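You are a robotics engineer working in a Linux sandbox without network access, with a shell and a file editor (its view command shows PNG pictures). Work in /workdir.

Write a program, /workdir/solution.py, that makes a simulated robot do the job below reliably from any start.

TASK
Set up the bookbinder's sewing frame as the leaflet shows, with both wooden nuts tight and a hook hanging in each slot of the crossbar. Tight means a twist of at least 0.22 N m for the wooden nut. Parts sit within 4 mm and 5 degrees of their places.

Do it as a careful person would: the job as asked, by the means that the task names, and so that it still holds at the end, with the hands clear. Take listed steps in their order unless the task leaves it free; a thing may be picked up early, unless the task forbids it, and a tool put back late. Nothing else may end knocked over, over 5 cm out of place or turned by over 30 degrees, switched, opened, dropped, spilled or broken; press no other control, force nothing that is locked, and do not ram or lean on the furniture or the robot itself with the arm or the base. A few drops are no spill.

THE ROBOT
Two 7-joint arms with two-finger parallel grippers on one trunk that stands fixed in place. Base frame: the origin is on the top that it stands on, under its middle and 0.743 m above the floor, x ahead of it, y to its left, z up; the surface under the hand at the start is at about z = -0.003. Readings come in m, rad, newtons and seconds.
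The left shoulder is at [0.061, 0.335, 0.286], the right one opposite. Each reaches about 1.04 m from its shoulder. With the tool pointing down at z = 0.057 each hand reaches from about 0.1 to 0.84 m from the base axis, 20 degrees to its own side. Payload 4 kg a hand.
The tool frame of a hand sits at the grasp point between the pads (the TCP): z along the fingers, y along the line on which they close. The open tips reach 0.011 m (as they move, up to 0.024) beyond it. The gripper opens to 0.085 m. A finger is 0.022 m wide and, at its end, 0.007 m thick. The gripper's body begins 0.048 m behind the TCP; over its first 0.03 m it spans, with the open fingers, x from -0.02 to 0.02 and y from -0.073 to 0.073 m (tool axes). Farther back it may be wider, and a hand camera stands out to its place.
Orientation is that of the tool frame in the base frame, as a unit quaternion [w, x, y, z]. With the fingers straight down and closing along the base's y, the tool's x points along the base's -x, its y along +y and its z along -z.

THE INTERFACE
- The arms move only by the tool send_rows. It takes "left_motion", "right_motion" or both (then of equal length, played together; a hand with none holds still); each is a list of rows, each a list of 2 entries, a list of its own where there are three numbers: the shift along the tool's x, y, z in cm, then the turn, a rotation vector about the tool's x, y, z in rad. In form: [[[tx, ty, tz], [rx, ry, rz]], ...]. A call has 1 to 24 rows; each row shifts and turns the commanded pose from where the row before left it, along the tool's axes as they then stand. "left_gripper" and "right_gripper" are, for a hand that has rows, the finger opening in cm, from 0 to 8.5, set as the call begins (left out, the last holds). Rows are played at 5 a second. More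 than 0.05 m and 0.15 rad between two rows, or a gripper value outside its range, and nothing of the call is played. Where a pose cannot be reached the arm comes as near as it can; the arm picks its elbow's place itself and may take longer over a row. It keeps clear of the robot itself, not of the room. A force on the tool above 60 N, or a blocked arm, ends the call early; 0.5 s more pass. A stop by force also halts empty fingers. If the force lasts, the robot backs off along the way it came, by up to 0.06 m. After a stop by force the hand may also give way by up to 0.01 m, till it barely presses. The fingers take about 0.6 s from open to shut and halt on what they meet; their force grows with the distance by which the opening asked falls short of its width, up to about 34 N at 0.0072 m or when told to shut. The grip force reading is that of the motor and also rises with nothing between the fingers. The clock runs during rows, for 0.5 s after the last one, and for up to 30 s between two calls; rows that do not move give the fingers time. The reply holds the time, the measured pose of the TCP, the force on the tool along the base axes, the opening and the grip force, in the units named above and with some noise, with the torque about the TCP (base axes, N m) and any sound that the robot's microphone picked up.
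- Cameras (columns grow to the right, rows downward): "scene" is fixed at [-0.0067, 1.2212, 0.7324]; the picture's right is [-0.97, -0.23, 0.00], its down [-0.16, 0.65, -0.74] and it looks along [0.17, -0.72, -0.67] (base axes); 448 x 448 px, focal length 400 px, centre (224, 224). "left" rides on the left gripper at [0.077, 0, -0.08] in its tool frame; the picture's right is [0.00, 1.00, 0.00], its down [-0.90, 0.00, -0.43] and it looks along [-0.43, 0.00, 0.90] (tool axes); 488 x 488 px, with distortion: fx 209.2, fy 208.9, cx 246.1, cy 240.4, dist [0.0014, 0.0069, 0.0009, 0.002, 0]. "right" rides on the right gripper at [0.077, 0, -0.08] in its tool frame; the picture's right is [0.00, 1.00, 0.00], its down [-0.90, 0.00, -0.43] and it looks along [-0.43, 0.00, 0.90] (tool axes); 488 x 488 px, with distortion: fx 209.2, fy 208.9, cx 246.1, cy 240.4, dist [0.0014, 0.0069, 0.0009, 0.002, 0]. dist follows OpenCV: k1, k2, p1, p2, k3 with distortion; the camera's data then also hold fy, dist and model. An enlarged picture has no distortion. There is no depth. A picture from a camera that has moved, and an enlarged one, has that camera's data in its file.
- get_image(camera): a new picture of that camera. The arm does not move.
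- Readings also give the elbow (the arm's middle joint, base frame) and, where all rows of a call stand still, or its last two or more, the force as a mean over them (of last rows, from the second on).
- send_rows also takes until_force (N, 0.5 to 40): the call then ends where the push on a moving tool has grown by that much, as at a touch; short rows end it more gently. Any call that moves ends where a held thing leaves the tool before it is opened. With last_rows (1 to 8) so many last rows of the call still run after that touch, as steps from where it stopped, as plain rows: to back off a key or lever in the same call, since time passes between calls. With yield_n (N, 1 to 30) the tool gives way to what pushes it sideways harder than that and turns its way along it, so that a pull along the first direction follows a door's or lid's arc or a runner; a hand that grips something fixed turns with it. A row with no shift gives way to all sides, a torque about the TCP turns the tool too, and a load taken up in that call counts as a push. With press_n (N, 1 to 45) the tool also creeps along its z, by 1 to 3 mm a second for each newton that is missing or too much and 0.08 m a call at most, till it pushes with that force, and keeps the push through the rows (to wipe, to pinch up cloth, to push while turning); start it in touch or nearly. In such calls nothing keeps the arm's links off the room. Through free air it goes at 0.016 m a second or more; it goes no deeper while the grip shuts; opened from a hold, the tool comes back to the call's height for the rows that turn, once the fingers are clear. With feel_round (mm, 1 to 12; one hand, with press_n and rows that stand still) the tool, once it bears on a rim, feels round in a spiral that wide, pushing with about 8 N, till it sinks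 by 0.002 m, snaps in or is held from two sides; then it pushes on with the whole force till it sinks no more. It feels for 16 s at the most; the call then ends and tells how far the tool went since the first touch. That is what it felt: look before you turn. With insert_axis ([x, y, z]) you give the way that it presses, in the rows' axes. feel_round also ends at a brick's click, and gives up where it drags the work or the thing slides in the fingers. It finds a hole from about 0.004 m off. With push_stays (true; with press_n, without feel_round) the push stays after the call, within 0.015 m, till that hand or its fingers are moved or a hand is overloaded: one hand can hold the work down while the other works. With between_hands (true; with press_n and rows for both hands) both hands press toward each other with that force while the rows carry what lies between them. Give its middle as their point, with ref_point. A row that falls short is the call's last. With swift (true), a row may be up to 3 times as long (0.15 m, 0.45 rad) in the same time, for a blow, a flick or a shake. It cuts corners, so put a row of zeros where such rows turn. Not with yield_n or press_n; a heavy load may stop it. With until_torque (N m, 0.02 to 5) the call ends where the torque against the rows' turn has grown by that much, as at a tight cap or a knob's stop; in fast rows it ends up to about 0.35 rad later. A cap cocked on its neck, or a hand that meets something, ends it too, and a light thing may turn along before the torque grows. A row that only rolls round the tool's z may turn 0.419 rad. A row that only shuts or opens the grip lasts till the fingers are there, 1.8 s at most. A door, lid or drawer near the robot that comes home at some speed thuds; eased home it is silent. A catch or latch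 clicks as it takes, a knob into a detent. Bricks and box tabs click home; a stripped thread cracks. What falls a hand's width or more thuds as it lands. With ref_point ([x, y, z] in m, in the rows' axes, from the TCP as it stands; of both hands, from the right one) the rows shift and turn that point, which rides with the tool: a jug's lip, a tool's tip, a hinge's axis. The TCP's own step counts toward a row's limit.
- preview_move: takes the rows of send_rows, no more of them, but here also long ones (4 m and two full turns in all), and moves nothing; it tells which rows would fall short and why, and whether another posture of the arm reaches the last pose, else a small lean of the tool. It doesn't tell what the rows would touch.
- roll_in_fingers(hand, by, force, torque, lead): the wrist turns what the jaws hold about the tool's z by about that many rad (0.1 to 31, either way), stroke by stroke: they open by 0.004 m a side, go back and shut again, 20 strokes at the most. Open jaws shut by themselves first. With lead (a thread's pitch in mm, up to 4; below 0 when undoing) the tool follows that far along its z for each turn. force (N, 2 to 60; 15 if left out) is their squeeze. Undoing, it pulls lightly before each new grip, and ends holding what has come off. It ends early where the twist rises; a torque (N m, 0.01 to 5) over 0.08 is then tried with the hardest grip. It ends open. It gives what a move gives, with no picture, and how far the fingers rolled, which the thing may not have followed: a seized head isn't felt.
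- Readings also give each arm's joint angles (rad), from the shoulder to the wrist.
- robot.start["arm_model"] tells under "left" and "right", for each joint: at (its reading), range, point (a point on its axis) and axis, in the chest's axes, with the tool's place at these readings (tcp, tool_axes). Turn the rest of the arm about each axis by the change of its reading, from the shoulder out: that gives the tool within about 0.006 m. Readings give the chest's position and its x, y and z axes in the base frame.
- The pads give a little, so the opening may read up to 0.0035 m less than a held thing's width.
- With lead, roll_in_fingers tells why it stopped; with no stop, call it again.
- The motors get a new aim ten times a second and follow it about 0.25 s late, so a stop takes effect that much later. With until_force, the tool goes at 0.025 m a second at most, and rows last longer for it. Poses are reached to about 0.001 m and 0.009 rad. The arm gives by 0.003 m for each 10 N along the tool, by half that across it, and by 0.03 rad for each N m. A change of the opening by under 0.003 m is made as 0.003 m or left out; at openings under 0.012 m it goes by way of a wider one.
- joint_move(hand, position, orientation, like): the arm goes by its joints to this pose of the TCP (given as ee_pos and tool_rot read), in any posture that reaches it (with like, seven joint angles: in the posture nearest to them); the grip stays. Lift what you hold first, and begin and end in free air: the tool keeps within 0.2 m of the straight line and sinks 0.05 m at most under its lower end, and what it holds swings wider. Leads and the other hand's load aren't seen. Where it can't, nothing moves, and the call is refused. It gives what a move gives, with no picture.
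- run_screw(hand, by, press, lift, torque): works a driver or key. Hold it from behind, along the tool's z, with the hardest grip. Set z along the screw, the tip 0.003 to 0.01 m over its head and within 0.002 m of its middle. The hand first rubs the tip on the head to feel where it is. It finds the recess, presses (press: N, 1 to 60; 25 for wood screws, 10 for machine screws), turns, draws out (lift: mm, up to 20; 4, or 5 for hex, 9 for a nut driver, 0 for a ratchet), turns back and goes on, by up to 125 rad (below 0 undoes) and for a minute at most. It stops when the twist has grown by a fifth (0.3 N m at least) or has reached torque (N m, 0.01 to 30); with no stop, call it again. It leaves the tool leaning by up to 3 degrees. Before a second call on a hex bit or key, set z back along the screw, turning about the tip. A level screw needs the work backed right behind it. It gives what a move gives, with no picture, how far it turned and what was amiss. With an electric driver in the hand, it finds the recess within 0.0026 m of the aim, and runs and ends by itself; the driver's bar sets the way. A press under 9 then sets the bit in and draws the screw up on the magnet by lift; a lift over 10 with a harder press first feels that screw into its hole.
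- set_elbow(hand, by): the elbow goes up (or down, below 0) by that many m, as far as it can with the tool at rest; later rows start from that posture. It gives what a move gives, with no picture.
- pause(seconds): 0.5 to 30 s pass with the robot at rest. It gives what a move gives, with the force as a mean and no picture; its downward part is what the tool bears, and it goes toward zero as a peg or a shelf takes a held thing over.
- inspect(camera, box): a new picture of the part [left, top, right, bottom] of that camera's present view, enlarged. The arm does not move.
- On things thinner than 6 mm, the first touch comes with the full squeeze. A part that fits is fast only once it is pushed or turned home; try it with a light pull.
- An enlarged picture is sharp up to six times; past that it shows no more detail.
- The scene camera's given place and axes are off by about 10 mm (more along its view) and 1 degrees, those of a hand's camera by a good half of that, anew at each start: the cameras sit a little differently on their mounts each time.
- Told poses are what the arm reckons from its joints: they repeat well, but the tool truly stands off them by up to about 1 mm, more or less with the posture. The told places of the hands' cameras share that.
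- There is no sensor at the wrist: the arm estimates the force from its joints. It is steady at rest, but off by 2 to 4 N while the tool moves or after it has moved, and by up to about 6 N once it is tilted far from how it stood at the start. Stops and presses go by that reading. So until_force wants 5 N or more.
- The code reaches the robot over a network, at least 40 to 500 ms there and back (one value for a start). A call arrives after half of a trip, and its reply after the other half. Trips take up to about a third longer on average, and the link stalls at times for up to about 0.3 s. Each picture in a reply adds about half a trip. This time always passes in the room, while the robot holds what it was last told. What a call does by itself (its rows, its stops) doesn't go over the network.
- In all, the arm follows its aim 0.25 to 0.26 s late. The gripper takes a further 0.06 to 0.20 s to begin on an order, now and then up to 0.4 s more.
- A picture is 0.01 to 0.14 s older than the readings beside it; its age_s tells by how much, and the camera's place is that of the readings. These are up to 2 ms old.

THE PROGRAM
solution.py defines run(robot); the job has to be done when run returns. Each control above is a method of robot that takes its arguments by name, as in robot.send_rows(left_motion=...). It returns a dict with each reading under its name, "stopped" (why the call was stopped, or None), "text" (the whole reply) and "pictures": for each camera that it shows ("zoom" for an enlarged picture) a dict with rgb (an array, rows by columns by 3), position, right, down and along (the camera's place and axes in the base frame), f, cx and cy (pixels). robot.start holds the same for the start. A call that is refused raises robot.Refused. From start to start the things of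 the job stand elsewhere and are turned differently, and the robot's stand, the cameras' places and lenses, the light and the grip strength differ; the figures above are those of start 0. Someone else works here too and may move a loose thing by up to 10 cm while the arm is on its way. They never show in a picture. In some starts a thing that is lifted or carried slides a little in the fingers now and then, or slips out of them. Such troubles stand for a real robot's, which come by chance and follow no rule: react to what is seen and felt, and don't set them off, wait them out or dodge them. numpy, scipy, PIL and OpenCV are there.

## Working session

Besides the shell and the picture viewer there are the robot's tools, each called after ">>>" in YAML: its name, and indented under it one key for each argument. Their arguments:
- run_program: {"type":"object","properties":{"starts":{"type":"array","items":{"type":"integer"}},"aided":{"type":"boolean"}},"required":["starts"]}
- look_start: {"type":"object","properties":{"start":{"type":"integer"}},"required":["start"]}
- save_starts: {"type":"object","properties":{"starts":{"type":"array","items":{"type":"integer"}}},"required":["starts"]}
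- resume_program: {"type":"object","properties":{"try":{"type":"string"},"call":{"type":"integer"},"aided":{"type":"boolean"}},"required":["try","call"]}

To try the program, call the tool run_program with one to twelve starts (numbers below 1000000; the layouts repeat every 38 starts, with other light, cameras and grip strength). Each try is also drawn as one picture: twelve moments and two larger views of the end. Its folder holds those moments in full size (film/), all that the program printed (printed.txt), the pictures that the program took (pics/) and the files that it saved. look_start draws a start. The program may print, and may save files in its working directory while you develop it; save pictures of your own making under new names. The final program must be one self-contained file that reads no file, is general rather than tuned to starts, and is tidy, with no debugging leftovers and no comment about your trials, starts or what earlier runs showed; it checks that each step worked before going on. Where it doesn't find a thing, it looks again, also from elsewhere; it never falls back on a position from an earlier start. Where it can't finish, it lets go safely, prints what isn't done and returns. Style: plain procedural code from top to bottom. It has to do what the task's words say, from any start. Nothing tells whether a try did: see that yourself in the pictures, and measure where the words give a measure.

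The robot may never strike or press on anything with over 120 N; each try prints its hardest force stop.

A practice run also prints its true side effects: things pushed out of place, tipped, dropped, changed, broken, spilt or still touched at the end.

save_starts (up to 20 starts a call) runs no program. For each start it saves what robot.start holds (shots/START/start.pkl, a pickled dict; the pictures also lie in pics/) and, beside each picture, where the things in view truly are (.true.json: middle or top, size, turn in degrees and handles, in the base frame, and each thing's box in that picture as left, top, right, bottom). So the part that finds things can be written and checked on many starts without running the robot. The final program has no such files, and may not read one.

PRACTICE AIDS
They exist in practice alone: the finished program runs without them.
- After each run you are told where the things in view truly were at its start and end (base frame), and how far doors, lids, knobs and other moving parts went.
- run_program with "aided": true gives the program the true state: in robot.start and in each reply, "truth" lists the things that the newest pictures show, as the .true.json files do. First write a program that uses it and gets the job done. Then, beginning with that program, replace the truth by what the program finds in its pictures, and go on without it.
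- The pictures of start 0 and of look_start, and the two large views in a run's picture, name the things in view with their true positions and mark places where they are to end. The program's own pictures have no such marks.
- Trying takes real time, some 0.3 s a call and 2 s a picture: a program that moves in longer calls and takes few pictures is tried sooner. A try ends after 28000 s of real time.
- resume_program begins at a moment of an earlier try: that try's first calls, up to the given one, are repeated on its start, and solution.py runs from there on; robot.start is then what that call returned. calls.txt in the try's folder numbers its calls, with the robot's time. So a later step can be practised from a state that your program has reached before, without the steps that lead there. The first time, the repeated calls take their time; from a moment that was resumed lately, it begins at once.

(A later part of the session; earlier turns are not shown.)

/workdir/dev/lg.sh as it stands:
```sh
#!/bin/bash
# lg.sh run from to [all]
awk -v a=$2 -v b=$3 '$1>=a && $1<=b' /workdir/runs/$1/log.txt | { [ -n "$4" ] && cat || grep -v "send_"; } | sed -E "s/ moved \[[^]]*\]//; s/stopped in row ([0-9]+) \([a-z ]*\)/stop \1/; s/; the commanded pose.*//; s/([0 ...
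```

>>> run_program:
  starts: [121,128,134,136,137,138,139,140,141,142,144,150]
  aided: true

```text
start 121: the program ran to its end; ended at 1915 s after 1217 calls; force stops 0; side effects: none; picture: runs/032_start121/film.png
truly, at the start (base frame, m): sewing frame bed middle [0.302, 0.244, 0.016], turned 0.0 degrees; frame upright middle [0.018, 0.714, 0.112], turned -153.0 degrees; frame upright middle [0.352, 0.416, 0.112], turned 3.0 degrees; crossbar middle [0.149, 0.512, 0.008], turned 6.0 degrees; tape hook middle [0.141, 0.041, 0.058], turned -84.0 degrees; tape hook middle [0.147, -0.018, 0.058], turned -84.0 degrees; tape hook middle [0.153, -0.078, 0.058], turned -84.0 degrees; wooden nut middle [0.139, 0.764, 0.011], turned 165.0 degrees; wooden nut middle [0.455, 0.483, 0.011], turned -10.0 degrees; leaflet middle [0.602, -0.521, 0.127], turned -91.0 degrees; letter y type middle [0.32, -0.353, 0.014], turned -91.0 degrees; letter t type middle [0.321, -0.31, 0.014], turned -91.0 degrees; leaflet middle [0.62, 0.351, 0.127], turned -87.0 degrees; upright stand middle [0.308, 0.649, 0.015], turned -91.0 degrees; letter r type middle [0.322, -0.266, 0.014], turned -91.0 degrees; book middle [0.615, 0.72, 0.031], turned -90.0 degrees
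truly, at the end (base frame, m): sewing frame bed middle [0.302, 0.244, 0.016], turned 0.0 degrees; frame upright middle [0.156, 0.298, 0.12], turned -90.0 degrees; crossbar middle [0.303, 0.297, 0.207], turned 0.0 degrees; tape hook middle [0.237, 0.297, 0.197], turned 1.0 degrees; tape hook middle [0.371, 0.298, 0.197], turned 0.0 degrees; tape hook middle [0.304, 0.297, 0.197], turned 0.0 degrees; wooden nut middle [0.448, 0.298, 0.234], turned 65.0 degrees; wooden nut middle [0.156, 0.298, 0.231], turned -85.0 degrees
Trouble: the crossbar slipped out of the fingers
Trouble: the nut is not between the fingers
Trouble: the nut is not where it was
Trouble: the hook slipped out of the fingers
Trouble: no grasp takes the hook to its place

start 128: the program ran to its end; ended at 1165 s after 668 calls; force stops 0; side effects: none; picture: runs/032_start128/film.png
truly, at the start (base frame, m): sewing frame bed middle [0.455, 0.322, 0.016], turned -130.0 degrees; frame upright middle [0.605, 0.801, 0.109], turned -62.0 degrees; frame upright middle [0.289, 0.37, 0.109], turned -130.0 degrees; crossbar middle [0.556, 0.547, 0.009], turned -42.0 degrees; tape hook middle [0.221, 0.188, 0.057], turned -153.0 degrees; tape hook middle [0.17, 0.162, 0.057], turned -153.0 degrees; tape hook middle [0.119, 0.135, 0.057], turned -153.0 degrees; wooden nut middle [0.377, 0.668, 0.011], turned -155.0 degrees; wooden nut middle [0.535, 0.715, 0.011], turned 32.0 degrees; leaflet middle [0.609, 0.149, 0.135], turned -134.0 degrees; letter o type middle [0.165, -0.051, 0.016], turned -130.0 degrees; hook stand middle [0.17, 0.162, 0.038], turned -153.0 degrees; letter a type middle [0.126, -0.019, 0.016], turned -130.0 degrees; letter p type middle [0.136, -0.085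, 0.016], turned -130.0 degrees; letter e type middle [0.098, -0.053, 0.016], turned -130.0 degrees; letter r type middle [0.107, -0.119, 0.016], turned -130.0 degrees
truly, at the end (base frame, m): sewing frame bed middle [0.455, 0.322, 0.016], turned -130.0 degrees; frame upright middle [0.405, 0.181, 0.117], turned -40.0 degrees; frame upright middle [0.585, 0.396, 0.117], turned 139.0 degrees; crossbar middle [0.494, 0.289, 0.201], turned -130.0 degrees; tape hook middle [0.454, 0.239, 0.191], turned -131.0 degrees; tape hook middle [0.495, 0.289, 0.191], turned -130.0 degrees; tape hook middle [0.536, 0.338, 0.191], turned -129.0 degrees; wooden nut middle [0.405, 0.181, 0.224], turned -111.0 degrees; wooden nut middle [0.585, 0.396, 0.224], turned 122.0 degrees

start 134: the program ran to its end; ended at 1510 s after 783 calls; force stops 0; side effects: none; picture: runs/032_start134/film.png
truly, at the start (base frame, m): sewing frame bed middle [0.332, 0.199, 0.01], turned 151.0 degrees; frame upright middle [0.488, 0.629, 0.094], turned 134.0 degrees; frame upright middle [0.338, 0.548, 0.094], turned 170.0 degrees; crossbar middle [0.468, 0.369, 0.003], turned -54.0 degrees; tape hook middle [0.232, -0.012, 0.047], turned -164.0 degrees; tape hook middle [0.182, -0.026, 0.047], turned -164.0 degrees; tape hook middle [0.132, -0.04, 0.047], turned -164.0 degrees; wooden nut middle [0.692, 0.228, 0.005], turned 108.0 degrees; wooden nut middle [0.663, 0.598, 0.005], turned 170.0 degrees; leaflet middle [0.572, -0.051, 0.132], turned -136.0 degrees; upright stand middle [0.649, 0.436, 0.009], turned 43.0 degrees; hook stand middle [0.182, -0.026, 0.03], turned -164.0 degrees
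truly, at the end (base frame, m): sewing frame bed middle [0.332, 0.199, 0.01], turned 151.0 degrees; frame upright middle [0.197, 0.22, 0.102], turned 150.0 degrees; frame upright middle [0.42, 0.096, 0.102], turned 151.0 degrees; crossbar middle [0.309, 0.157, 0.178], turned -29.0 degrees; tape hook middle [0.309, 0.156, 0.169], turned 149.0 degrees; tape hook middle [0.36, 0.129, 0.169], turned 151.0 degrees; tape hook middle [0.257, 0.185, 0.169], turned 148.0 degrees; wooden nut middle [0.197, 0.22, 0.199], turned 26.0 degrees; wooden nut middle [0.42, 0.096, 0.199], turned 162.0 degrees

start 136: the program ran to its end; ended at 1547 s after 758 calls; force stops 0; side effects: none; picture: runs/032_start136/film.png
truly, at the start (base frame, m): sewing frame bed middle [0.458, 0.401, 0.015], turned -26.0 degrees; frame upright middle [0.497, 0.676, 0.105], turned 151.0 degrees; frame upright middle [0.737, 0.566, 0.105], turned -94.0 degrees; crossbar middle [0.624, 0.497, 0.008], turned -43.0 degrees; tape hook middle [0.245, 0.205, 0.055], turned -118.0 degrees; tape hook middle [0.219, 0.157, 0.055], turned -118.0 degrees; tape hook middle [0.193, 0.108, 0.055], turned -118.0 degrees; wooden nut middle [0.475, 0.761, 0.011], turned 84.0 degrees; wooden nut middle [0.579, 0.731, 0.011], turned -5.0 degrees; hook stand middle [0.219, 0.157, 0.036], turned -118.0 degrees; letter o type middle [0.167, -0.031, 0.016], turned -130.0 degrees; letter a type middle [0.127, 0.003, 0.016], turned -130.0 degrees; letter p type middle [0.137, -0.067, 0.016], turned -130.0 degrees; letter e type middle [0.097, -0.033, 0.016], turned -130.0 degrees; leaflet middle [0.704, 0.15, 0.131], turned -129.0 degrees; letter r type middle [0.107, -0.102, 0.016], turned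 -130.0 degrees
truly, at the end (base frame, m): sewing frame bed middle [0.458, 0.401, 0.015], turned -27.0 degrees; frame upright middle [0.359, 0.507, 0.113], turned 152.0 degrees; frame upright middle [0.602, 0.385, 0.113], turned -117.0 degrees; crossbar middle [0.481, 0.445, 0.193], turned -27.0 degrees; tape hook middle [0.48, 0.446, 0.184], turned -25.0 degrees; tape hook middle [0.537, 0.417, 0.184], turned -27.0 degrees; tape hook middle [0.424, 0.473, 0.184], turned -27.0 degrees; wooden nut middle [0.602, 0.385, 0.216], turned -40.0 degrees; wooden nut middle [0.359, 0.507, 0.216], turned -138.0 degrees

start 137: the program ran to its end; ended at 1310 s after 802 calls; force stops 0; side effects: none; picture: runs/032_start137/film.png
truly, at the start (base frame, m): sewing frame bed middle [0.444, 0.312, 0.01], turned -67.0 degrees; frame upright middle [0.48, 0.541, 0.095], turned 14.0 degrees; frame upright middle [0.591, 0.524, 0.095], turned -121.0 degrees; crossbar middle [0.655, 0.369, 0.003], turned -47.0 degrees; tape hook middle [0.237, 0.169, 0.048], turned -136.0 degrees; tape hook middle [0.199, 0.133, 0.048], turned -136.0 degrees; tape hook middle [0.161, 0.096, 0.048], turned -136.0 degrees; wooden nut middle [0.621, 0.62, 0.006], turned -162.0 degrees; wooden nut middle [0.727, 0.392, 0.006], turned -167.0 degrees; leaflet middle [0.608, -0.003, 0.117], turned -130.0 degrees; hook stand middle [0.199, 0.133, 0.03], turned -136.0 degrees; letter o type middle [0.167, -0.073, 0.012], turned -134.0 degrees; letter a type middle [0.128, -0.035, 0.012], turned -134.0 degrees; letter p type middle [0.133, -0.107, 0.012], turned -134.0 degrees; letter e type middle [0.095, -0.069, 0.012], turned -134.0 degrees
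truly, at the end (base frame, m): sewing frame bed middle [0.444, 0.312, 0.01], turned -67.0 degrees; frame upright middle [0.438, 0.449, 0.103], turned 22.0 degrees; frame upright middle [0.538, 0.212, 0.103], turned -157.0 degrees; crossbar middle [0.488, 0.331, 0.179], turned -68.0 degrees; tape hook middle [0.465, 0.387, 0.17], turned -67.0 degrees; tape hook middle [0.488, 0.33, 0.17], turned -68.0 degrees; tape hook middle [0.511, 0.276, 0.17], turned -68.0 degrees; wooden nut middle [0.538, 0.212, 0.201], turned 30.0 degrees; wooden nut middle [0.438, 0.449, 0.203], turned 114.0 degrees

start 138: the program ran to its end; ended at 1343 s after 699 calls; force stops 0; side effects: none; picture: runs/032_start138/film.png
truly, at the start (base frame, m): sewing frame bed middle [0.387, 0.381, 0.008], turned -19.0 degrees; frame upright middle [0.625, 0.729, 0.099], turned 115.0 degrees; frame upright middle [0.815, 0.609, 0.099], turned -87.0 degrees; crossbar middle [0.598, 0.483, 0.001], turned -42.0 degrees; tape hook middle [0.266, 0.156, 0.049], turned -110.0 degrees; tape hook middle [0.247, 0.103, 0.049], turned -110.0 degrees; tape hook middle [0.228, 0.05, 0.049], turned -110.0 degrees; wooden nut middle [0.418, 0.779, 0.004], turned 23.0 degrees; wooden nut middle [0.709, 0.514, 0.004], turned -4.0 degrees; leaflet middle [0.539, 0.079, 0.114], turned -129.0 degrees; hook stand middle [0.247, 0.103, 0.03], turned -110.0 degrees; letter o type middle [0.151, -0.063, 0.008], turned -129.0 degrees; letter a type middle [0.112, -0.031, 0.008], turned -129.0 degrees; letter p type middle [0.123, -0.097, 0.008], turned -129.0 degrees; letter e type middle [0.085, -0.065, 0.008], turned -129.0 degrees; letter r type middle [0.096, -0.131, 0.008], turned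 -129.0 degrees
truly, at the end (base frame, m): sewing frame bed middle [0.387, 0.381, 0.008], turned -19.0 degrees; frame upright middle [0.274, 0.474, 0.107], turned 71.0 degrees; frame upright middle [0.534, 0.384, 0.107], turned -109.0 degrees; crossbar middle [0.404, 0.43, 0.189], turned -19.0 degrees; tape hook middle [0.343, 0.45, 0.179], turned -20.0 degrees; tape hook middle [0.403, 0.429, 0.179], turned -20.0 degrees; tape hook middle [0.464, 0.408, 0.179], turned -17.0 degrees; wooden nut middle [0.533, 0.384, 0.212], turned 108.0 degrees; wooden nut middle [0.274, 0.473, 0.212], turned 120.0 degrees

start 139: the program ran to its end; ended at 1301 s after 731 calls; force stops 0; side effects: none; picture: runs/032_start139/film.png
truly, at the start (base frame, m): sewing frame bed middle [0.342, 0.255, 0.013], turned -155.0 degrees; frame upright middle [0.292, 0.707, 0.101], turned 107.0 degrees; frame upright middle [0.127, 0.682, 0.101], turned 101.0 degrees; crossbar middle [0.376, 0.489, 0.006], turned 2.0 degrees; tape hook middle [0.24, 0.008, 0.052], turned -109.0 degrees; tape hook middle [0.223, -0.043, 0.052], turned -109.0 degrees; tape hook middle [0.205, -0.094, 0.052], turned -109.0 degrees; wooden nut middle [0.128, 0.576, 0.009], turned -122.0 degrees; wooden nut middle [0.225, 0.643, 0.009], turned -176.0 degrees; hook stand middle [0.223, -0.043, 0.034], turned -109.0 degrees; letter o type middle [0.311, -0.195, 0.014], turned -95.0 degrees; letter a type middle [0.261, -0.191, 0.014], turned -95.0 degrees; letter p type middle [0.307, -0.239, 0.014], turned -95.0 degrees; letter e type middle [0.257, -0.235, 0.014], turned -95.0 degrees
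truly, at the end (base frame, m): sewing frame bed middle [0.342, 0.255, 0.013], turned -155.0 degrees; frame upright middle [0.242, 0.154, 0.109], turned 24.0 degrees; frame upright middle [0.483, 0.267, 0.109], turned 115.0 degrees; crossbar middle [0.363, 0.21, 0.188], turned 25.0 degrees; tape hook middle [0.419, 0.236, 0.178], turned -156.0 degrees; tape hook middle [0.307, 0.184, 0.178], turned -156.0 degrees; tape hook middle [0.363, 0.21, 0.178], turned -157.0 degrees; wooden nut middle [0.242, 0.154, 0.21], turned 81.0 degrees; wooden nut middle [0.483, 0.267, 0.21], turned -1.0 degrees; leaflet middle [0.565, -0.557, 0.139], turned -95.0 degrees

start 140: the program ran to its end; ended at 1296 s after 846 calls; force stops 0; side effects: none; picture: runs/032_start140/film.png
truly, at the start (base frame, m): sewing frame bed middle [0.318, 0.217, 0.008], turned -4.0 degrees; frame upright middle [0.289, 0.368, 0.104], turned 148.0 degrees; frame upright middle [0.425, 0.356, 0.104], turned 109.0 degrees; crossbar middle [0.357, 0.443, 0.001], turned -9.0 degrees; tape hook middle [0.178, 0.012, 0.051], turned -118.0 degrees; tape hook middle [0.151, -0.04, 0.051], turned -118.0 degrees; tape hook middle [0.124, -0.092, 0.051], turned -118.0 degrees; wooden nut middle [0.185, 0.615, 0.004], turned -40.0 degrees; wooden nut middle [0.216, 0.538, 0.004], turned -83.0 degrees; upright stand middle [0.366, 0.579, 0.007], turned -94.0 degrees; leaflet middle [0.649, 0.178, 0.125], turned -87.0 degrees; hook stand middle [0.151, -0.04, 0.031], turned -118.0 degrees
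truly, at the end (base frame, m): sewing frame bed middle [0.318, 0.217, 0.008], turned -4.0 degrees; frame upright middle [0.178, 0.282, 0.112], turned 175.0 degrees; frame upright middle [0.465, 0.26, 0.112], turned 85.0 degrees; crossbar middle [0.321, 0.27, 0.198], turned -4.0 degrees; tape hook middle [0.387, 0.266, 0.188], turned -3.0 degrees; tape hook middle [0.256, 0.276, 0.188], turned -3.0 degrees; tape hook middle [0.322, 0.27, 0.188], turned -4.0 degrees; wooden nut middle [0.178, 0.282, 0.222], turned 132.0 degrees; wooden nut middle [0.465, 0.26, 0.222], turned 163.0 degrees; letter o type middle [0.344, -0.247, 0.007], turned -94.0 degrees; letter p type middle [0.341, -0.291, 0.007], turned -94.0 degrees
Trouble: the hook does not go in

start 141: the program ran to its end; ended at 1462 s after 692 calls; force stops 0; side effects: none; picture: runs/032_start141/film.png
truly, at the start (base frame, m): sewing frame bed middle [0.32, -0.113, 0.014], turned 16.0 degrees; frame upright middle [0.351, 0.243, 0.102], turned 83.0 degrees; frame upright middle [0.071, 0.075, 0.102], turned -174.0 degrees; crossbar middle [0.305, 0.061, 0.007], turned -167.0 degrees; tape hook middle [0.371, -0.381, 0.053], turned -80.0 degrees; tape hook middle [0.381, -0.435, 0.053], turned -80.0 degrees; tape hook middle [0.39, -0.488, 0.053], turned -80.0 degrees; wooden nut middle [0.201, 0.183, 0.01], turned -160.0 degrees; wooden nut middle [0.119, 0.146, 0.01], turned -106.0 degrees; leaflet middle [0.634, -0.005, 0.124], turned -85.0 degrees; letter o type middle [0.414, -0.58, 0.014], turned -83.0 degrees; letter a type middle [0.365, -0.586, 0.014], turned -83.0 degrees; letter p type middle [0.419, -0.623, 0.014], turned -83.0 degrees; letter e type middle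 [0.371, -0.629, 0.014], turned -83.0 degrees; letter r type middle [0.425, -0.666, 0.014], turned -83.0 degrees; letter g type middle [0.376, -0.672, 0.014], turned -83.0 degrees
truly, at the end (base frame, m): sewing frame bed middle [0.32, -0.113, 0.014], turned 16.0 degrees; frame upright middle [0.179, -0.103, 0.11], turned 106.0 degrees; frame upright middle [0.434, -0.028, 0.11], turned -164.0 degrees; crossbar middle [0.307, -0.066, 0.189], turned -163.0 degrees; tape hook middle [0.365, -0.049, 0.179], turned 16.0 degrees; tape hook middle [0.248, -0.083, 0.179], turned 17.0 degrees; tape hook middle [0.309, -0.066, 0.179], turned 17.0 degrees; wooden nut middle [0.434, -0.028, 0.211], turned 41.0 degrees; wooden nut middle [0.179, -0.103, 0.211], turned 106.0 degrees; book middle [0.58, 0.351, 0.033], turned -82.0 degrees; book middle [0.58, 0.351, 0.009], turned -86.0 degrees

start 142: the program ran to its end; ended at 1339 s after 754 calls; force stops 0; side effects: none; picture: runs/032_start142/film.png
truly, at the start (base frame, m): sewing frame bed middle [0.359, 0.261, 0.006], turned -42.0 degrees; frame upright middle [0.51, 0.689, 0.089], turned 17.0 degrees; frame upright middle [0.474, 0.592, 0.089], turned -179.0 degrees; crossbar middle [0.456, 0.417, 0.0], turned -33.0 degrees; tape hook middle [0.276, 0.087, 0.043], turned -112.0 degrees; tape hook middle [0.257, 0.04, 0.043], turned -112.0 degrees; tape hook middle [0.237, -0.008, 0.043], turned -112.0 degrees; wooden nut middle [0.579, 0.416, 0.002], turned 108.0 degrees; wooden nut middle [0.61, 0.765, 0.002], turned 50.0 degrees; upright stand middle [0.627, 0.542, 0.023], turned -130.0 degrees; hook stand middle [0.257, 0.04, 0.026], turned -112.0 degrees; leaflet middle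 [0.671, 0.114, 0.119], turned -134.0 degrees; letter o type middle [0.123, -0.114, 0.007], turned -130.0 degrees; letter a type middle [0.085, -0.082, 0.007], turned -130.0 degrees
truly, at the end (base frame, m): sewing frame bed middle [0.359, 0.261, 0.006], turned -42.0 degrees; frame upright middle [0.484, 0.21, 0.097], turned 47.0 degrees; frame upright middle [0.297, 0.381, 0.097], turned 137.0 degrees; crossbar middle [0.391, 0.296, 0.172], turned -42.0 degrees; tape hook middle [0.39, 0.296, 0.163], turned -43.0 degrees; tape hook middle [0.435, 0.255, 0.163], turned -42.0 degrees; tape hook middle [0.346, 0.336, 0.163], turned -42.0 degrees; wooden nut middle [0.297, 0.381, 0.193], turned 19.0 degrees; wooden nut middle [0.484, 0.21, 0.193], turned -111.0 degrees

start 144: the program ran to its end; ended at 1468 s after 869 calls; force stops 0; side effects: none; picture: runs/032_start144/film.png
truly, at the start (base frame, m): sewing frame bed middle [0.447, 0.288, 0.007], turned -51.0 degrees; frame upright middle [0.426, 0.719, 0.092], turned -62.0 degrees; frame upright middle [0.568, 0.579, 0.092], turned -163.0 degrees; crossbar middle [0.789, 0.507, 0.001], turned -139.0 degrees; tape hook middle [0.16, 0.26, 0.045], turned -138.0 degrees; tape hook middle [0.121, 0.224, 0.045], turned -138.0 degrees; tape hook middle [0.082, 0.189, 0.045], turned -138.0 degrees; wooden nut middle [0.515, 0.639, 0.003], turned 22.0 degrees; wooden nut middle [0.509, 0.474, 0.003], turned 0.0 degrees; letter o type middle [0.153, -0.074, 0.008], turned -131.0 degrees; leaflet middle [0.681, 0.073, 0.128], turned -137.0 degrees; letter a type middle [0.116, -0.042, 0.008], turned -131.0 degrees; letter p type middle [0.124, -0.107, 0.008], turned -131.0 degrees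; letter e type middle [0.087, -0.074, 0.008], turned -131.0 degrees; hook stand middle [0.121, 0.224, 0.027], turned -138.0 degrees; letter r type middle [0.095, -0.139, 0.008], turned -131.0 degrees
truly, at the end (base frame, m): sewing frame bed middle [0.447, 0.288, 0.007], turned -51.0 degrees; frame upright middle [0.403, 0.418, 0.1], turned -52.0 degrees; frame upright middle [0.566, 0.219, 0.1], turned 129.0 degrees; crossbar middle [0.484, 0.319, 0.176], turned -51.0 degrees; tape hook middle [0.483, 0.319, 0.167], turned -49.0 degrees; tape hook middle [0.522, 0.274, 0.167], turned -51.0 degrees; tape hook middle [0.446, 0.364, 0.167], turned -50.0 degrees; wooden nut middle [0.565, 0.219, 0.197], turned -5.0 degrees; wooden nut middle [0.403, 0.418, 0.197], turned 62.0 degrees
Trouble: the hook does not go in
Trouble: the hook does not go in

start 150: the program ran to its end; ended at 1362 s after 792 calls; force stops 0; side effects: none; picture: runs/032_start150/film.png
truly, at the start (base frame, m): sewing frame bed middle [0.41, 0.456, 0.015], turned -13.0 degrees; frame upright middle [0.545, 0.665, 0.103], turned 142.0 degrees; frame upright middle [0.599, 0.694, 0.103], turned 1.0 degrees; crossbar middle [0.63, 0.329, 0.008], turned -131.0 degrees; tape hook middle [0.267, 0.124, 0.054], turned -160.0 degrees; tape hook middle [0.216, 0.105, 0.054], turned -160.0 degrees; tape hook middle [0.164, 0.086, 0.054], turned -160.0 degrees; wooden nut middle [0.584, 0.601, 0.01], turned 163.0 degrees; wooden nut middle [0.78, 0.349, 0.01], turned -171.0 degrees; hook stand middle [0.216, 0.105, 0.036], turned -160.0 degrees; leaflet middle [0.626, 0.079, 0.127], turned -121.0 degrees; letter o type middle [0.154, -0.066, 0.016], turned -131.0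 degrees; letter a type middle [0.114, -0.031, 0.016], turned -131.0 degrees; letter p type middle [0.123, -0.102, 0.016], turned -131.0 degrees; letter e type middle [0.083, -0.067, 0.016], turned -131.0 degrees
truly, at the end (base frame, m): sewing frame bed middle [0.412, 0.458, 0.015], turned -12.0 degrees; frame upright middle [0.29, 0.534, 0.111], turned 78.0 degrees; frame upright middle [0.553, 0.48, 0.111], turned -13.0 degrees; crossbar middle [0.422, 0.507, 0.191], turned 169.0 degrees; tape hook middle [0.483, 0.494, 0.181], turned -12.0 degrees; tape hook middle [0.36, 0.519, 0.181], turned -12.0 degrees; tape hook middle [0.422, 0.507, 0.181], turned -11.0 degrees; wooden nut middle [0.29, 0.534, 0.213], turned -110.0 degrees; wooden nut middle [0.553, 0.48, 0.213], turned -36.0 degrees
Trouble: the upright slipped out of the fingers
Trouble: the nut slipped out of the fingers
```

```bash
cd /workdir; for s in 121 128 134 136 137 138 139 140 141 142 144 150; do echo $s $(grep FINAL runs/032_start$s/log.txt | cut -d' ' -f3-); done; python dev/stats.py '032*'
```

```text
121 u[ 0.3 0. -0.5] y0.0 t0 u[-0.3 0. -0.5] y0.0 t0 c[ 1. -1. -0.1] y0.0 t0 n[0.3 0. 2.7] y-0.0 t0 n[-0.3 0. -0.3] y0.0 t0 h[ 3. -1. 0.5] y1.0 t0 h[1. 0. 0.5] y0.0 t0 h[ 2. -1. 0.5] y0.0 t0
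128 u[-0.4 0.3 0.2] y0.0 t0 u[ 0.3 -0. 0.2] y-1.0 t0 c[ 0.2 -1. 0.7] y0.0 t0 n[-0.4 0.3 0.3] y-0.0 t0 n[ 0.3 -0. 0.3] y-0.0 t0 h[-1.4 0.5 0.9] y-1.0 t0 h[-0.4 -0.2 0.9] y0.0 t0 h[ 1.3 -0.3 0.9] y1.0 t0
134 u[ 0.4 -0.3 0.3] y-1.0 t0 u[1. 0.1 0.3] y0.0 t0 c[-0.2 0.5 0.4] y0.0 t0 n[ 0.4 -0.3 0.1] y0.0 t0 n[1. 0.1 0.1] y-0.0 t0 h[-0.7 1.4 0.7] y-2.0 t0 h[1.2 0.3 0.7] y0.0 t0 h[-0.9 1.3 0.7] y-3.0 t0
136 u[-0.5 -0.8 0.6] y-1.0 t0 u[-0.2 0.8 0.6] y0.0 t0 c[ 0.5 -0.6 -0. ] y0.0 t0 n[-0.2 0.8 0.3] y0.0 t0 n[-0.5 -0.8 0.3] y0.0 t0 h[-0.8 -0.2 0.8] y2.0 t0 h[-0.2 -0.2 0.8] y0.0 t0 h[ 0.4 -1.6 0.8] y0.0 t0
137 u[0.6 0.2 0.5] y-1.0 t0 u[-0.3 -0.3 0.5] y0.0 t0 c[-0.3 0.1 -0.2] y-1.0 t0 n[-0.3 -0.3 0.3] y-0.0 t0 n[0.6 0.2 2.3] y-0.0 t0 h[-0.6 0.8 0.2] y0.0 t0 h[ 0.6 -0.3 0.2] y-1.0 t0 h[-0.9 -0.2 0.2] y-1.0 t0
138 u[0.7 0.1 0.2] y0.0 t0 u[ 0.2 -0.3 0.2] y0.0 t0 c[0.1 0.8 0.4] y0.0 t0 n[-0.7 -0.7 0.4] y-0.0 t0 n[ 1. -0.8 0.4] y-0.0 t0 h[ 0.2 -0.1 0.4] y-1.0 t0 h[-0.5 -0.4 0.4] y-1.0 t0 h[-0.3 -0.4 0.4] y2.0 t0
139 u[0.3 0. 0.6] y-1.0 t0 u[ 0.2 -0.6 0.6] y0.0 t0 c[-0. 0.4 0.6] y0.0 t0 n[0.3 0. 0.4] y-0.0 t0 n[ 0.2 -0.6 0.4] y-0.0 t0 h[0.3 0.5 0.3] y-1.0 t0 h[-0.3 0.3 0.3] y-1.0 t0 h[-0. 0.4 0.3] y-2.0 t0
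140 u[0.3 1.5 0.4] y-1.0 t0 u[-0.9 -0.4 0.4] y-1.0 t0 c[-0.7 -0.4 0.5] y0.0 t0 n[0.3 1.5 0.4] y-0.0 t0 n[-0.9 -0.4 0.4] y-0.0 t0 h[-2. 0.2 1. ] y1.0 t0 h[1.5 1. 1. ] y1.0 t0 h[ 0.3 -0.4 1. ] y0.0 t0
141 u[ 0.2 -0.8 0.6] y0.0 t0 u[-0. 1. 0.6] y0.0 t0 c[ 0.5 -0.5 0.6] y1.0 t0 n[-0. 1. 0.4] y-0.0 t0 n[ 0.2 -0.8 0.4] y-0.0 t0 h[-1.2 -0.1 0.3] y0.0 t0 h[ 1.1 -0.6 0.3] y1.0 t0 h[ 2.4 -1.1 0.3] y1.0 t0
142 u[ 0.4 -1.2 0.2] y-1.0 t0 u[0.3 0.8 0.2] y-1.0 t0 c[ 0.4 0.5 -0.1] y0.0 t0 n[ 0.3 0.8 -0.2] y-0.0 t0 n[ 0.4 -1.2 -0.2] y-0.0 t0 h[-0.4 -0.2 0.1] y-1.0 t0 h[ 1.4 -0.5 0.1] y0.0 t0 h[-0.7 0.1 0.1] y0.0 t0
144 u[-0.5 0.1 1. ] y-1.0 t0 u[0.3 1.6 1. ] y0.0 t0 c[-0.8 0.8 0.8] y0.0 t0 n[-0.4 0.8 0.5] y-0.0 t0 n[-0.5 0.1 0.5] y-0.0 t0 h[-1.4 -0. 1.2] y2.0 t0 h[-1.8 2. 1.2] y0.0 t0 h[ 0.2 -0.4 1.2] y1.0 t0
150 u[-0.9 -0.7 -0.2] y0.0 t0 u[-0.9 1.1 -0.2] y-1.0 t0 c[-0.4 0.3 0. ] y1.0 t0 n[-0.9 -0.7 -0.3] y0.0 t0 n[-0.9 1.1 -0.3] y-0.0 t0 h[-0.7 0.3 -0.2] y0.0 t0 h[-0.9 -0.9 -0.2] y0.0 t0 h[-0.4 0.3 -0.2] y1.0 t0Traceback (most recent call last):
  File "/workdir/dev/stats.py", line 13, in <module>
    if m: D.setdefault((kind,'short'),[]).append(float(m[1]))
                                                 ~~~~~^^^^^^
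ValueError: could not convert string to float: 'by'
```

```bash
cd /workdir; for s in 121 137; do echo == $s; grep -E "tighten|plan_turning|let_nut_go|rest nut" runs/032_start$s/log.txt | sed -E 's/ moved \[[^]]*\]//' | awk '{ if ($3=="let_nut_go") printf "%s ", $4; else print "\n" $0}' | grep -v '^$' | cut -c1-400; done
```

```text
== 121
 523.1 rest nut sup 0.66 at [139. 764.  10.] err [-0.2  0.4 -1.1] yaw -0.0 tilt 0.0/0
 530.0 rest nut sup 0.73 at [139. 764.  10.] err [-0.4  0.3 -1.1] yaw -0.0 tilt 0.0/0
 561.7 rest nut sup 0.63 at [448. 299. 241.] err [ 0.1  0.8 -1.4] yaw 0.4 tilt 0.0/0
 561.7 > tighten nut
 561.7 < plan_turning left tilt -0 n 40
 572.3 rest nut sup 0.70 at [448. 298. 241.] err [-0.1  0.3 -1.2] yaw 0.4 tilt 0.0/0
0.00 0.00 -0.01 -0.01 -0.14 0.12 -0.05 -0.18 0.27 
 718.7 rest nut sup 0.65 at [448. 299. 233.] err [ 0.3  0.7 -1.4] yaw -0.1 tilt 0.0/0
 730.2 rest nut sup 0.82 at [455. 483.  11.] err [ 0.2  0.4 -0.2] yaw 0.0 tilt 0.0/0
 736.5 rest nut sup 0.08 at [462. 484.  11.] err [ 72.2 -14.9  -0.2] yaw -0.3 tilt 0.0/0
 749.6 rest nut sup 0.00 at [455. 483.  11.] err [ 65.1 -15.8  -0.2] yaw 0.0 tilt 0.0/0
 855.3 rest nut sup 0.65 at [391. 499.  10.] err [ 0.5  0.5 -1.1] yaw -0.0 tilt 0.6/0
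 868.9 rest nut sup 0.79 at [390. 500.  10.] err [ 0.3  0.5 -1.2] yaw -0.0 tilt 0.0/0
 875.3 rest nut sup 0.76 at [390. 500.  10.] err [ 0.2  0.8 -1.2] yaw -0.0 tilt 0.0/0
 904.3 rest nut sup 0.67 at [157. 298. 241.] err [ 0.4  0.1 -0.6] yaw 0.1 tilt 0.0/0
 904.3 > tighten nut
 904.3 < plan_turning left tilt -9 n 7
 912.3 rest nut sup 0.68 at [157. 298. 241.] err [-0.1  0.1 -1.1] yaw 0.1 tilt 0.0/0
0.00 0.00 0.00 -0.01 0.04 0.01 0.01 0.03 -0.03 0.00 0.02 0.04 0.02 -0.07 0.03 -0.01 0.05 -0.04 0.00 0.03 -0.05 0.02 0.02 -0.01 0.00 0.04 0.02 0.00 -0.07 0.00 0.01 0.02 0.00 0.01 0.00 -0.01 0.01 -0.01 0.01 0.02 -0.01 -0.01 -0.46 0.57 
1230.1 rest nut sup 0.65 at [157. 298. 230.] err [ 0.7 -0.  -0.6] yaw 0.1 tilt 0.0/0
1551.4 < plan_turning left tilt -0 n 40
1792.9 < plan_turning left tilt -0 n 40
1853.2 < plan_turning left tilt -0 n 40
1908.5 rest nut sup 0.67 at [448. 299. 233.] err [ 0.3  0.8 -1. ] yaw 0.1 tilt 0.0/0
1908.5 rest nut sup 0.83 at [156. 298. 230.] err [-0.1 -0.3 -1.2] yaw 0.1 tilt 0.0/0
== 137
 361.3 rest nut sup 0.73 at [622. 619.   4.] err [ 0.7 -0.6 -1.8] yaw -0.0 tilt 0.0/0
 369.2 rest nut sup 0.85 at [622. 619.   4.] err [ 0.5 -0.6 -1.8] yaw -0.0 tilt 0.0/0
 408.9 rest nut sup 0.77 at [538. 212. 208.] err [ 1.2  0.1 -1.9] yaw 0.1 tilt 0.0/0
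 408.9 > tighten nut
 408.9 < plan_turning left tilt -0 n 40
 418.2 rest nut sup 0.73 at [538. 212. 209.] err [ 1.   0.  -1.4] yaw 0.1 tilt 0.0/0
0.07 0.08 0.03 0.04 0.07 0.09 0.01 0.09 -0.04 -0.04 0.46 
 626.7 rest nut sup 0.77 at [538. 212. 199.] err [-0.2 -0.4 -1.6] yaw -0.4 tilt 0.0/0
 638.0 rest nut sup 0.72 at [727. 392.   5.] err [ 0.4  0.1 -1.3] yaw -0.0 tilt 0.0/0
 645.6 rest nut sup 0.85 at [727. 392.   5.] err [-0.1  0.  -1.3] yaw -0.0 tilt 0.0/0
 681.7 rest nut sup 0.75 at [438. 448. 209.] err [ 0.4  0.2 -1.2] yaw 0.3 tilt 0.0/0
 681.7 > tighten nut
 681.7 < plan_turning left tilt -0 n 40
 690.3 rest nut sup 0.75 at [438. 448. 208.] err [ 0.4  0.1 -1.5] yaw 0.3 tilt 0.0/0
0.09 0.06 -0.02 0.04 0.00 0.00 -0.07 -0.02 0.04 0.02 
 878.8 rest nut sup 0.75 at [439. 449. 201.] err [ 0.  -0.4 -1.7] yaw 0.3 tilt 0.0/0
 985.5 < plan_turning left tilt -0 n 40
1237.9 < plan_turning left tilt -0 n 40
1305.6 rest nut sup 0.58 at [439. 449. 202.] err [ 1.   0.3 -1.3] yaw 0.1 tilt 0.0/0
1305.6 rest nut sup 0.81 at [538. 210. 199.] err [-0.1 -1.9 -2.4] yaw 0.1 tilt 0.0/0
```

```bash
cd /workdir; dev/lg.sh 032_start121 570 716 a | cut -c1-200; echo; dev/lg.sh 032_start137 690 880 a | cut -c1-220
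```

```text
 572.3 rest nut sup 0.70 at [448. 298. 241.] err [-0.1 0.3 -1.2] yaw 0.4 tilt 0.0/0
 575.6 send_ l {'left_gripper': 5.9354} p [0.4483, 0.2994, 0.3098] F [-0.8, 1.0, -0.6] M [-0.09, -0.06, 0.05] w 0.06 
 579.0 send_ l {'until_force': 7} p [0.4482, 0.2992, 0.24] F [-0.7, 1.6, 1.4] M [-0.28, -0.09, 0.21] w 0.06 
 580.6 send_ l {'left_gripper': 0} p [0.4482, 0.2991, 0.2404] F [-0.7, 2.1, 1.3] M [-0.35, -0.06, 0.21] w 0.0428 
 586.0 send_ l {'until_torque': 0.5} p [0.4486, 0.2993, 0.24] F [0.7, -1.3, -1.2] M [0.11, -0.09, 0.09] w 0.0428 
 589.9 send_ l {'until_torque': 0.5} p [0.448, 0.2988, 0.2399] F [-1.8, -1.4, -1.5] M [0.18, -0.39, 0.05] w 0.0428 
 591.8 send_ l {'left_gripper': 5.9354} p [0.448, 0.2988, 0.2399] F [-1.8, -1.0, -1.7] M [0.21, -0.41, 0.03] w 0.0596 
 591.8 < let_nut_go 0.00
 596.6 send_ l {'swift': True} p [0.4486, 0.2981, 0.2407] F [-0.4, -0.1, 0.0] M [0.09, -0.21, -0.02] w 0.0596 
 598.3 send_ l {'left_gripper': 0} p [0.4487, 0.2982, 0.2406] F [-0.9, 0.0, 0.4] M [0.09, -0.29, -0.01] w 0.042 
 604.8 send_ l {'until_torque': 0.5} p [0.4485, 0.2985, 0.2402] F [-2.7, 0.1, -0.2] M [-0.01, -0.37, 0.19] w 0.042 
 608.8 send_ l {'until_torque': 0.5} p [0.4484, 0.2985, 0.2403] F [-0.3, 0.3, -0.8] M [0.02, 0.02, 0.0] w 0.0416 
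 610.7 send_ l {'left_gripper': 5.9354} p [0.4484, 0.2985, 0.2402] F [-0.4, 0.1, -0.4] M [0.06, 0.03, 0.0] w 0.0596 
 610.7 < let_nut_go 0.00
 615.9 send_ l {'swift': True} p [0.4478, 0.2979, 0.2406] F [-0.5, 1.1, -0.3] M [-0.15, -0.09, 0.09] w 0.0596 
 617.3 send_ l {'left_gripper': 0} p [0.4482, 0.298, 0.2407] F [0.0, 0.3, -0.2] M [-0.02, -0.09, 0.08] w 0.0424 
 623.5 send_ l {'until_torque': 0.5} p [0.448, 0.2979, 0.24] F [0.1, -0.9, 0.8] M [0.15, -0.02, 0.19] w 0.0424 
 627.4 send_ l {'until_torque': 0.5} p [0.4477, 0.2982, 0.24] F [-1.3, 0.6, 0.9] M [0.15, -0.08, 0.04] w 0.0424 
 629.4 send_ l {'left_gripper': 5.9354} p [0.4479, 0.2981, 0.2399] F [-1.5, 0.0, 0.8] M [0.09, -0.09, 0.04] w 0.06 
 629.4 < let_nut_go -0.01
 634.5 send_ l {'swift': True} p [0.448, 0.2978, 0.2409] F [-0.7, 0.4, -0.2] M [-0.12, -0.09, 0.03] w 0.06 
 636.2 send_ l {'left_gripper': 0} p [0.4481, 0.2987, 0.2406] F [-1.4, -0.1, -1.6] M [-0.02, -0.31, 0.01] w 0.0432 
 642.7 send_ l {'until_torque': 0.5} p [0.448, 0.2983, 0.2402] F [0.4, -1.0, -0.5] M [-0.08, -0.22, 0.35] w 0.0432 
 647.0 send_ l {'until_torque': 0.5} p [0.4476, 0.2981, 0.2404] F [-0.5, 0.7, -1.1] M [-0.06, -0.27, 0.11] w 0.0432 
 649.7 send_ l {'left_gripper': 5.9354} p [0.4476, 0.2981, 0.2403] F [0.4, -0.8, 0.1] M [-0.03, 0.03, 0.12] w 0.0596 
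 649.7 < let_nut_go -0.01
 655.0 send_ l {'swift': True} p [0.4481, 0.2981, 0.2405] F [-0.5, 0.0, 0.3] M [0.01, -0.11, -0.03] w 0.0596 
 656.5 send_ l {'left_gripper': 0} p [0.448, 0.2981, 0.24] F [-0.8, 0.2, 1.3] M [0.01, -0.14, 0.02] w 0.0428 
 661.1 send_ l {'until_torque': 0.5} p [0.4483, 0.2982, 0.24] F [-1.6, -0.3, -0.3] M [0.09, -0.11, 0.08] w 0.0428 stop 11: the torque grew by the amount asked
 663.3 send_ l {'left_gripper': 5.9354} p [0.4483, 0.2982, 0.2399] F [-3.3, -1.6, 0.0] M [0.25, -0.39, 0.22] w 0.0596 
 663.3 < let_nut_go -0.14
 665.1 send_ l {'swift': True} p [0.448, 0.2981, 0.2398] F [-1.6, -0.1, 0.3] M [0.1, -0.27, 0.06] w 0.0596 
 666.7 send_ l {'left_gripper': 0} p [0.4481, 0.2983, 0.2403] F [-0.3, -0.3, -1.3] M [0.16, -0.12, 0.06] w 0.042 
 674.8 send_ l {'left_gripper': 5.9354} p [0.4484, 0.2981, 0.2401] F [-2.3, -0.7, -1.0] M [0.05, -0.24, 0.04] w 0.0596 
 674.8 < let_nut_go 0.12
 676.5 send_ l {'left_gripper': 0} p [0.4484, 0.2981, 0.2402] F [-2.3, -0.6, -1.0] M [0.05, -0.25, 0.04] w 0.0424 
 680.6 send_ l {'left_gripper': 5.9354} p [0.4475, 0.2985, 0.2398] F [-2.3, -0.1, -1.2] M [0.04, -0.27, 0.05] w 0.06 
 680.6 < let_nut_go -0.05
 682.0 send_ l {'swift': True} p [0.4478, 0.2976, 0.2405] F [-1.4, 0.0, -0.8] M [-0.07, -0.05, 0.03] w 0.06 
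 683.7 send_ l {'left_gripper': 0} p [0.4484, 0.2982, 0.2406] F [-0.6, 1.1, -0.7] M [-0.19, -0.04, 0.03] w 0.0428 
 688.8 send_ l {'until_torque': 0.5} p [0.448, 0.2987, 0.2399] F [-1.4, -0.5, -1.4] M [0.23, -0.24, 0.02] w 0.0428 stop 20: the torque grew by the amount asked
 690.7 send_ l {'left_gripper': 5.9354} p [0.4481, 0.2987, 0.2401] F [-0.1, -0.1, -0.4] M [0.13, -0.06, 0.17] w 0.0596 
 690.7 < let_nut_go -0.18
 693.5 send_ l {'swift': True} p [0.4473, 0.2987, 0.24] F [-0.1, 0.6, -0.4] M [-0.08, -0.01, 0.02] w 0.0596 
 695.2 send_ l {'left_gripper': 0} p [0.4477, 0.2983, 0.2402] F [0.3, 0.6, 0.2] M [-0.11, -0.02, 0.05] w 0.042 
 705.6 send_ l {'left_gripper': 5.9354} p [0.4478, 0.2979, 0.2402] F [-1.4, -0.2, -1.9] M [0.0, -0.34, -0.03] w 0.0596 
 705.6 < let_nut_go 0.27
 706.4 send_ l {'left_gripper': 5.9354} p [0.4478, 0.298, 0.2402] F [-1.1, -0.1, -2.0] M [-0.01, -0.3, -0.03] w 0.0596 
 709.1 send_ l {'left_gripper': 8.5} p [0.4475, 0.299, 0.3093] F [-1.5, -0.7, -0.7] M [0.15, -0.12, 0.01] w 0.0852 

 690.3 rest nut sup 0.75 at [438. 448. 208.] err [ 0.4 0.1 -1.5] yaw 0.3 tilt 0.0/0
 694.5 send_ l {'left_gripper': 5.4269} p [0.4385, 0.4477, 0.2814] F [0.6, 0.2, -0.2] M [-0.13, 0.21, -0.06] w 0.0544 
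 698.2 send_ l {'until_force': 7} p [0.4378, 0.4479, 0.2105] F [0.4, -0.8, -0.1] M [0.01, 0.19, 0.0] w 0.0544 
 700.0 send_ l {'left_gripper': 0} p [0.4381, 0.4479, 0.2119] F [0.7, -0.1, 2.4] M [-0.17, 0.31, 0.0] w 0.038 
 707.1 send_ l {'until_torque': 0.5} p [0.4379, 0.449, 0.2116] F [0.1, 1.9, 2.5] M [0.04, 0.29, 0.07] w 0.038 
 712.1 send_ l {'until_torque': 0.5} p [0.4382, 0.4487, 0.2116] F [0.2, 3.9, 3.4] M [-0.29, 0.27, 0.1] w 0.038 
 714.5 send_ l {'left_gripper': 5.4269} p [0.4385, 0.448, 0.2113] F [0.9, 0.6, 1.5] M [-0.16, 0.24, 0.01] w 0.0544 
 714.5 < let_nut_go 0.09
 719.5 send_ l {'swift': True} p [0.4383, 0.448, 0.2108] F [0.6, 0.1, 0.7] M [-0.07, 0.31, -0.01] w 0.0544 
 721.3 send_ l {'left_gripper': 0} p [0.4386, 0.4484, 0.212] F [0.4, 0.1, 3.8] M [0.05, 0.4, -0.08] w 0.0372 
 734.1 send_ l {'left_gripper': 5.4269} p [0.4386, 0.4484, 0.2106] F [1.2, -0.4, -0.4] M [-0.03, 0.27, -0.03] w 0.054 
 734.1 < let_nut_go 0.06
 735.6 send_ l {'swift': True} p [0.4383, 0.4475, 0.2119] F [1.6, -0.2, 1.2] M [0.08, 0.3, 0.06] w 0.054 
 737.0 send_ l {'left_gripper': 0} p [0.4379, 0.4479, 0.212] F [1.4, 0.9, 2.0] M [-0.03, 0.24, 0.02] w 0.038 
 742.9 send_ l {'until_torque': 0.5} p [0.4381, 0.4486, 0.212] F [-1.5, 3.9, 2.0] M [-0.02, 0.07, 0.05] w 0.038 
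 747.5 send_ l {'until_torque': 0.5} p [0.438, 0.4481, 0.2121] F [-0.4, 3.3, 1.2] M [-0.1, 0.07, -0.02] w 0.038 
 749.9 send_ l {'left_gripper': 5.4269} p [0.438, 0.4475, 0.2118] F [0.6, 0.1, 1.4] M [-0.12, 0.03, -0.02] w 0.0544 
 749.9 < let_nut_go -0.02
 755.2 send_ l {'swift': True} p [0.4387, 0.4481, 0.2104] F [1.1, 0.3, 1.1] M [-0.14, 0.16, -0.02] w 0.0544 
 757.0 send_ l {'left_gripper': 0} p [0.4384, 0.4484, 0.2119] F [1.1, 1.0, 3.6] M [-0.13, 0.25, 0.03] w 0.038 
 763.5 send_ l {'until_torque': 0.5} p [0.4378, 0.4498, 0.2119] F [-1.7, 3.1, 4.3] M [-0.04, 0.29, 0.05] w 0.038 
 768.4 send_ l {'until_torque': 0.5} p [0.4386, 0.4495, 0.2119] F [0.3, 2.8, 3.7] M [-0.05, 0.12, 0.14] w 0.038 
 770.7 send_ l {'left_gripper': 5.4269} p [0.4386, 0.4481, 0.2104] F [1.3, 0.6, 1.3] M [-0.18, 0.22, 0.06] w 0.0544 
 770.7 < let_nut_go 0.04
 776.0 send_ l {'swift': True} p [0.4382, 0.4483, 0.2116] F [2.4, 2.4, 1.2] M [-0.46, 0.32, -0.11] w 0.0544 
 777.5 send_ l {'left_gripper': 0} p [0.4383, 0.4486, 0.212] F [2.4, 1.9, 3.8] M [-0.41, 0.4, -0.06] w 0.0367 
 784.0 send_ l {'until_torque': 0.5} p [0.4377, 0.4485, 0.2118] F [0.6, 1.0, 1.2] M [-0.16, 0.13, 0.07] w 0.0367 stop 21: the torque grew by the amount asked
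 786.5 send_ l {'left_gripper': 5.4269} p [0.4377, 0.4486, 0.2118] F [0.7, -0.1, 1.5] M [-0.13, 0.17, 0.09] w 0.0548 
 786.5 < let_nut_go 0.00
 789.6 send_ l {'swift': True} p [0.4387, 0.4483, 0.2118] F [2.2, 0.5, -0.2] M [-0.1, 0.4, -0.03] w 0.0548 
 791.5 send_ l {'left_gripper': 0} p [0.439, 0.4485, 0.212] F [2.0, 0.7, 2.5] M [-0.14, 0.39, -0.01] w 0.0367 
 804.1 send_ l {'left_gripper': 5.4269} p [0.4386, 0.4486, 0.2118] F [2.0, 0.6, 0.8] M [-0.24, 0.31, 0.04] w 0.0548 
 804.1 < let_nut_go 0.00
 805.7 send_ l {'swift': True} p [0.4385, 0.4476, 0.211] F [0.9, 0.0, 0.4] M [-0.08, 0.19, 0.07] w 0.0548 
 807.5 send_ l {'left_gripper': 0} p [0.439, 0.4479, 0.2122] F [-0.2, 1.6, 3.5] M [-0.05, 0.09, 0.01] w 0.038 
 815.4 send_ l {'until_torque': 0.5} p [0.4371, 0.4496, 0.2115] F [-2.7, 3.8, 3.7] M [0.0, 0.14, 0.13] w 0.038 
 817.9 send_ l {'until_torque': 0.5} p [0.4374, 0.4496, 0.2115] F [-0.5, 1.0, 1.0] M [-0.08, 0.11, -0.1] w 0.038 stop 7: the torque grew by the amount asked
 820.3 send_ l {'left_gripper': 5.4269} p [0.4375, 0.4497, 0.2114] F [0.8, -0.5, 0.3] M [-0.03, 0.22, 0.0] w 0.0548 
 820.3 < let_nut_go -0.07
 824.3 send_ l {'swift': True} p [0.4386, 0.4486, 0.2115] F [0.5, 0.0, 0.7] M [-0.06, 0.12, 0.04] w 0.0548 
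 826.2 send_ l {'left_gripper': 0} p [0.4387, 0.4486, 0.212] F [0.6, 0.6, 1.3] M [-0.27, 0.06, -0.01] w 0.0376 
 839.0 send_ l {'left_gripper': 5.4269} p [0.4384, 0.4482, 0.2117] F [0.1, 1.0, -0.1] M [-0.19, 0.0, 0.08] w 0.0544 
 839.0 < let_nut_go -0.02
 840.8 send_ l {'swift': True} p [0.4386, 0.4479, 0.2107] F [1.1, 0.0, 1.7] M [-0.03, 0.26, 0.06] w 0.0544 
 842.4 send_ l {'left_gripper': 0} p [0.4385, 0.4482, 0.2118] F [1.2, 0.4, 3.7] M [-0.05, 0.27, 0.1] w 0.0376 
 845.6 send_ l {'until_torque': 0.5} p [0.4383, 0.4488, 0.2117] F [0.1, 1.6, 0.4] M [-0.04, 0.12, -0.06] w 0.0376 stop 12: the torque grew by the amount asked
 848.0 send_ l {'left_gripper': 5.4269} p [0.4385, 0.4488, 0.2118] F [1.2, 0.1, -0.4] M [-0.05, 0.2, 0.02] w 0.0544 
 848.0 < let_nut_go 0.04
 850.0 send_ l {'swift': True} p [0.4385, 0.4478, 0.2112] F [1.1, 0.5, -0.5] M [-0.14, 0.25, 0.2] w 0.0544 
 851.3 send_ l {'left_gripper': 0} p [0.4385, 0.4484, 0.212] F [1.5, 2.8, 1.7] M [0.06, 0.33, 0.19] w 0.0376 
 864.2 send_ l {'left_gripper': 5.4269} p [0.4382, 0.4482, 0.2106] F [0.2, 1.1, -0.4] M [-0.33, 0.07, 0.04] w 0.054 
 864.2 < let_nut_go 0.02
 865.1 send_ l {'left_gripper': 5.4269} p [0.4383, 0.4483, 0.2108] F [0.3, 1.0, -0.4] M [-0.31, 0.09, 0.03] w 0.054 
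 868.2 send_ l {'left_gripper': 8.5} p [0.4378, 0.4481, 0.281] F [1.7, 1.1, 0.3] M [-0.24, 0.28, 0.0] w 0.0853 
 878.8 rest nut sup 0.75 at [439. 449. 201.] err [ 0. -0.4 -1.7] yaw 0.3 tilt 0.0/0
 878.8 > pick_up hook hook
```

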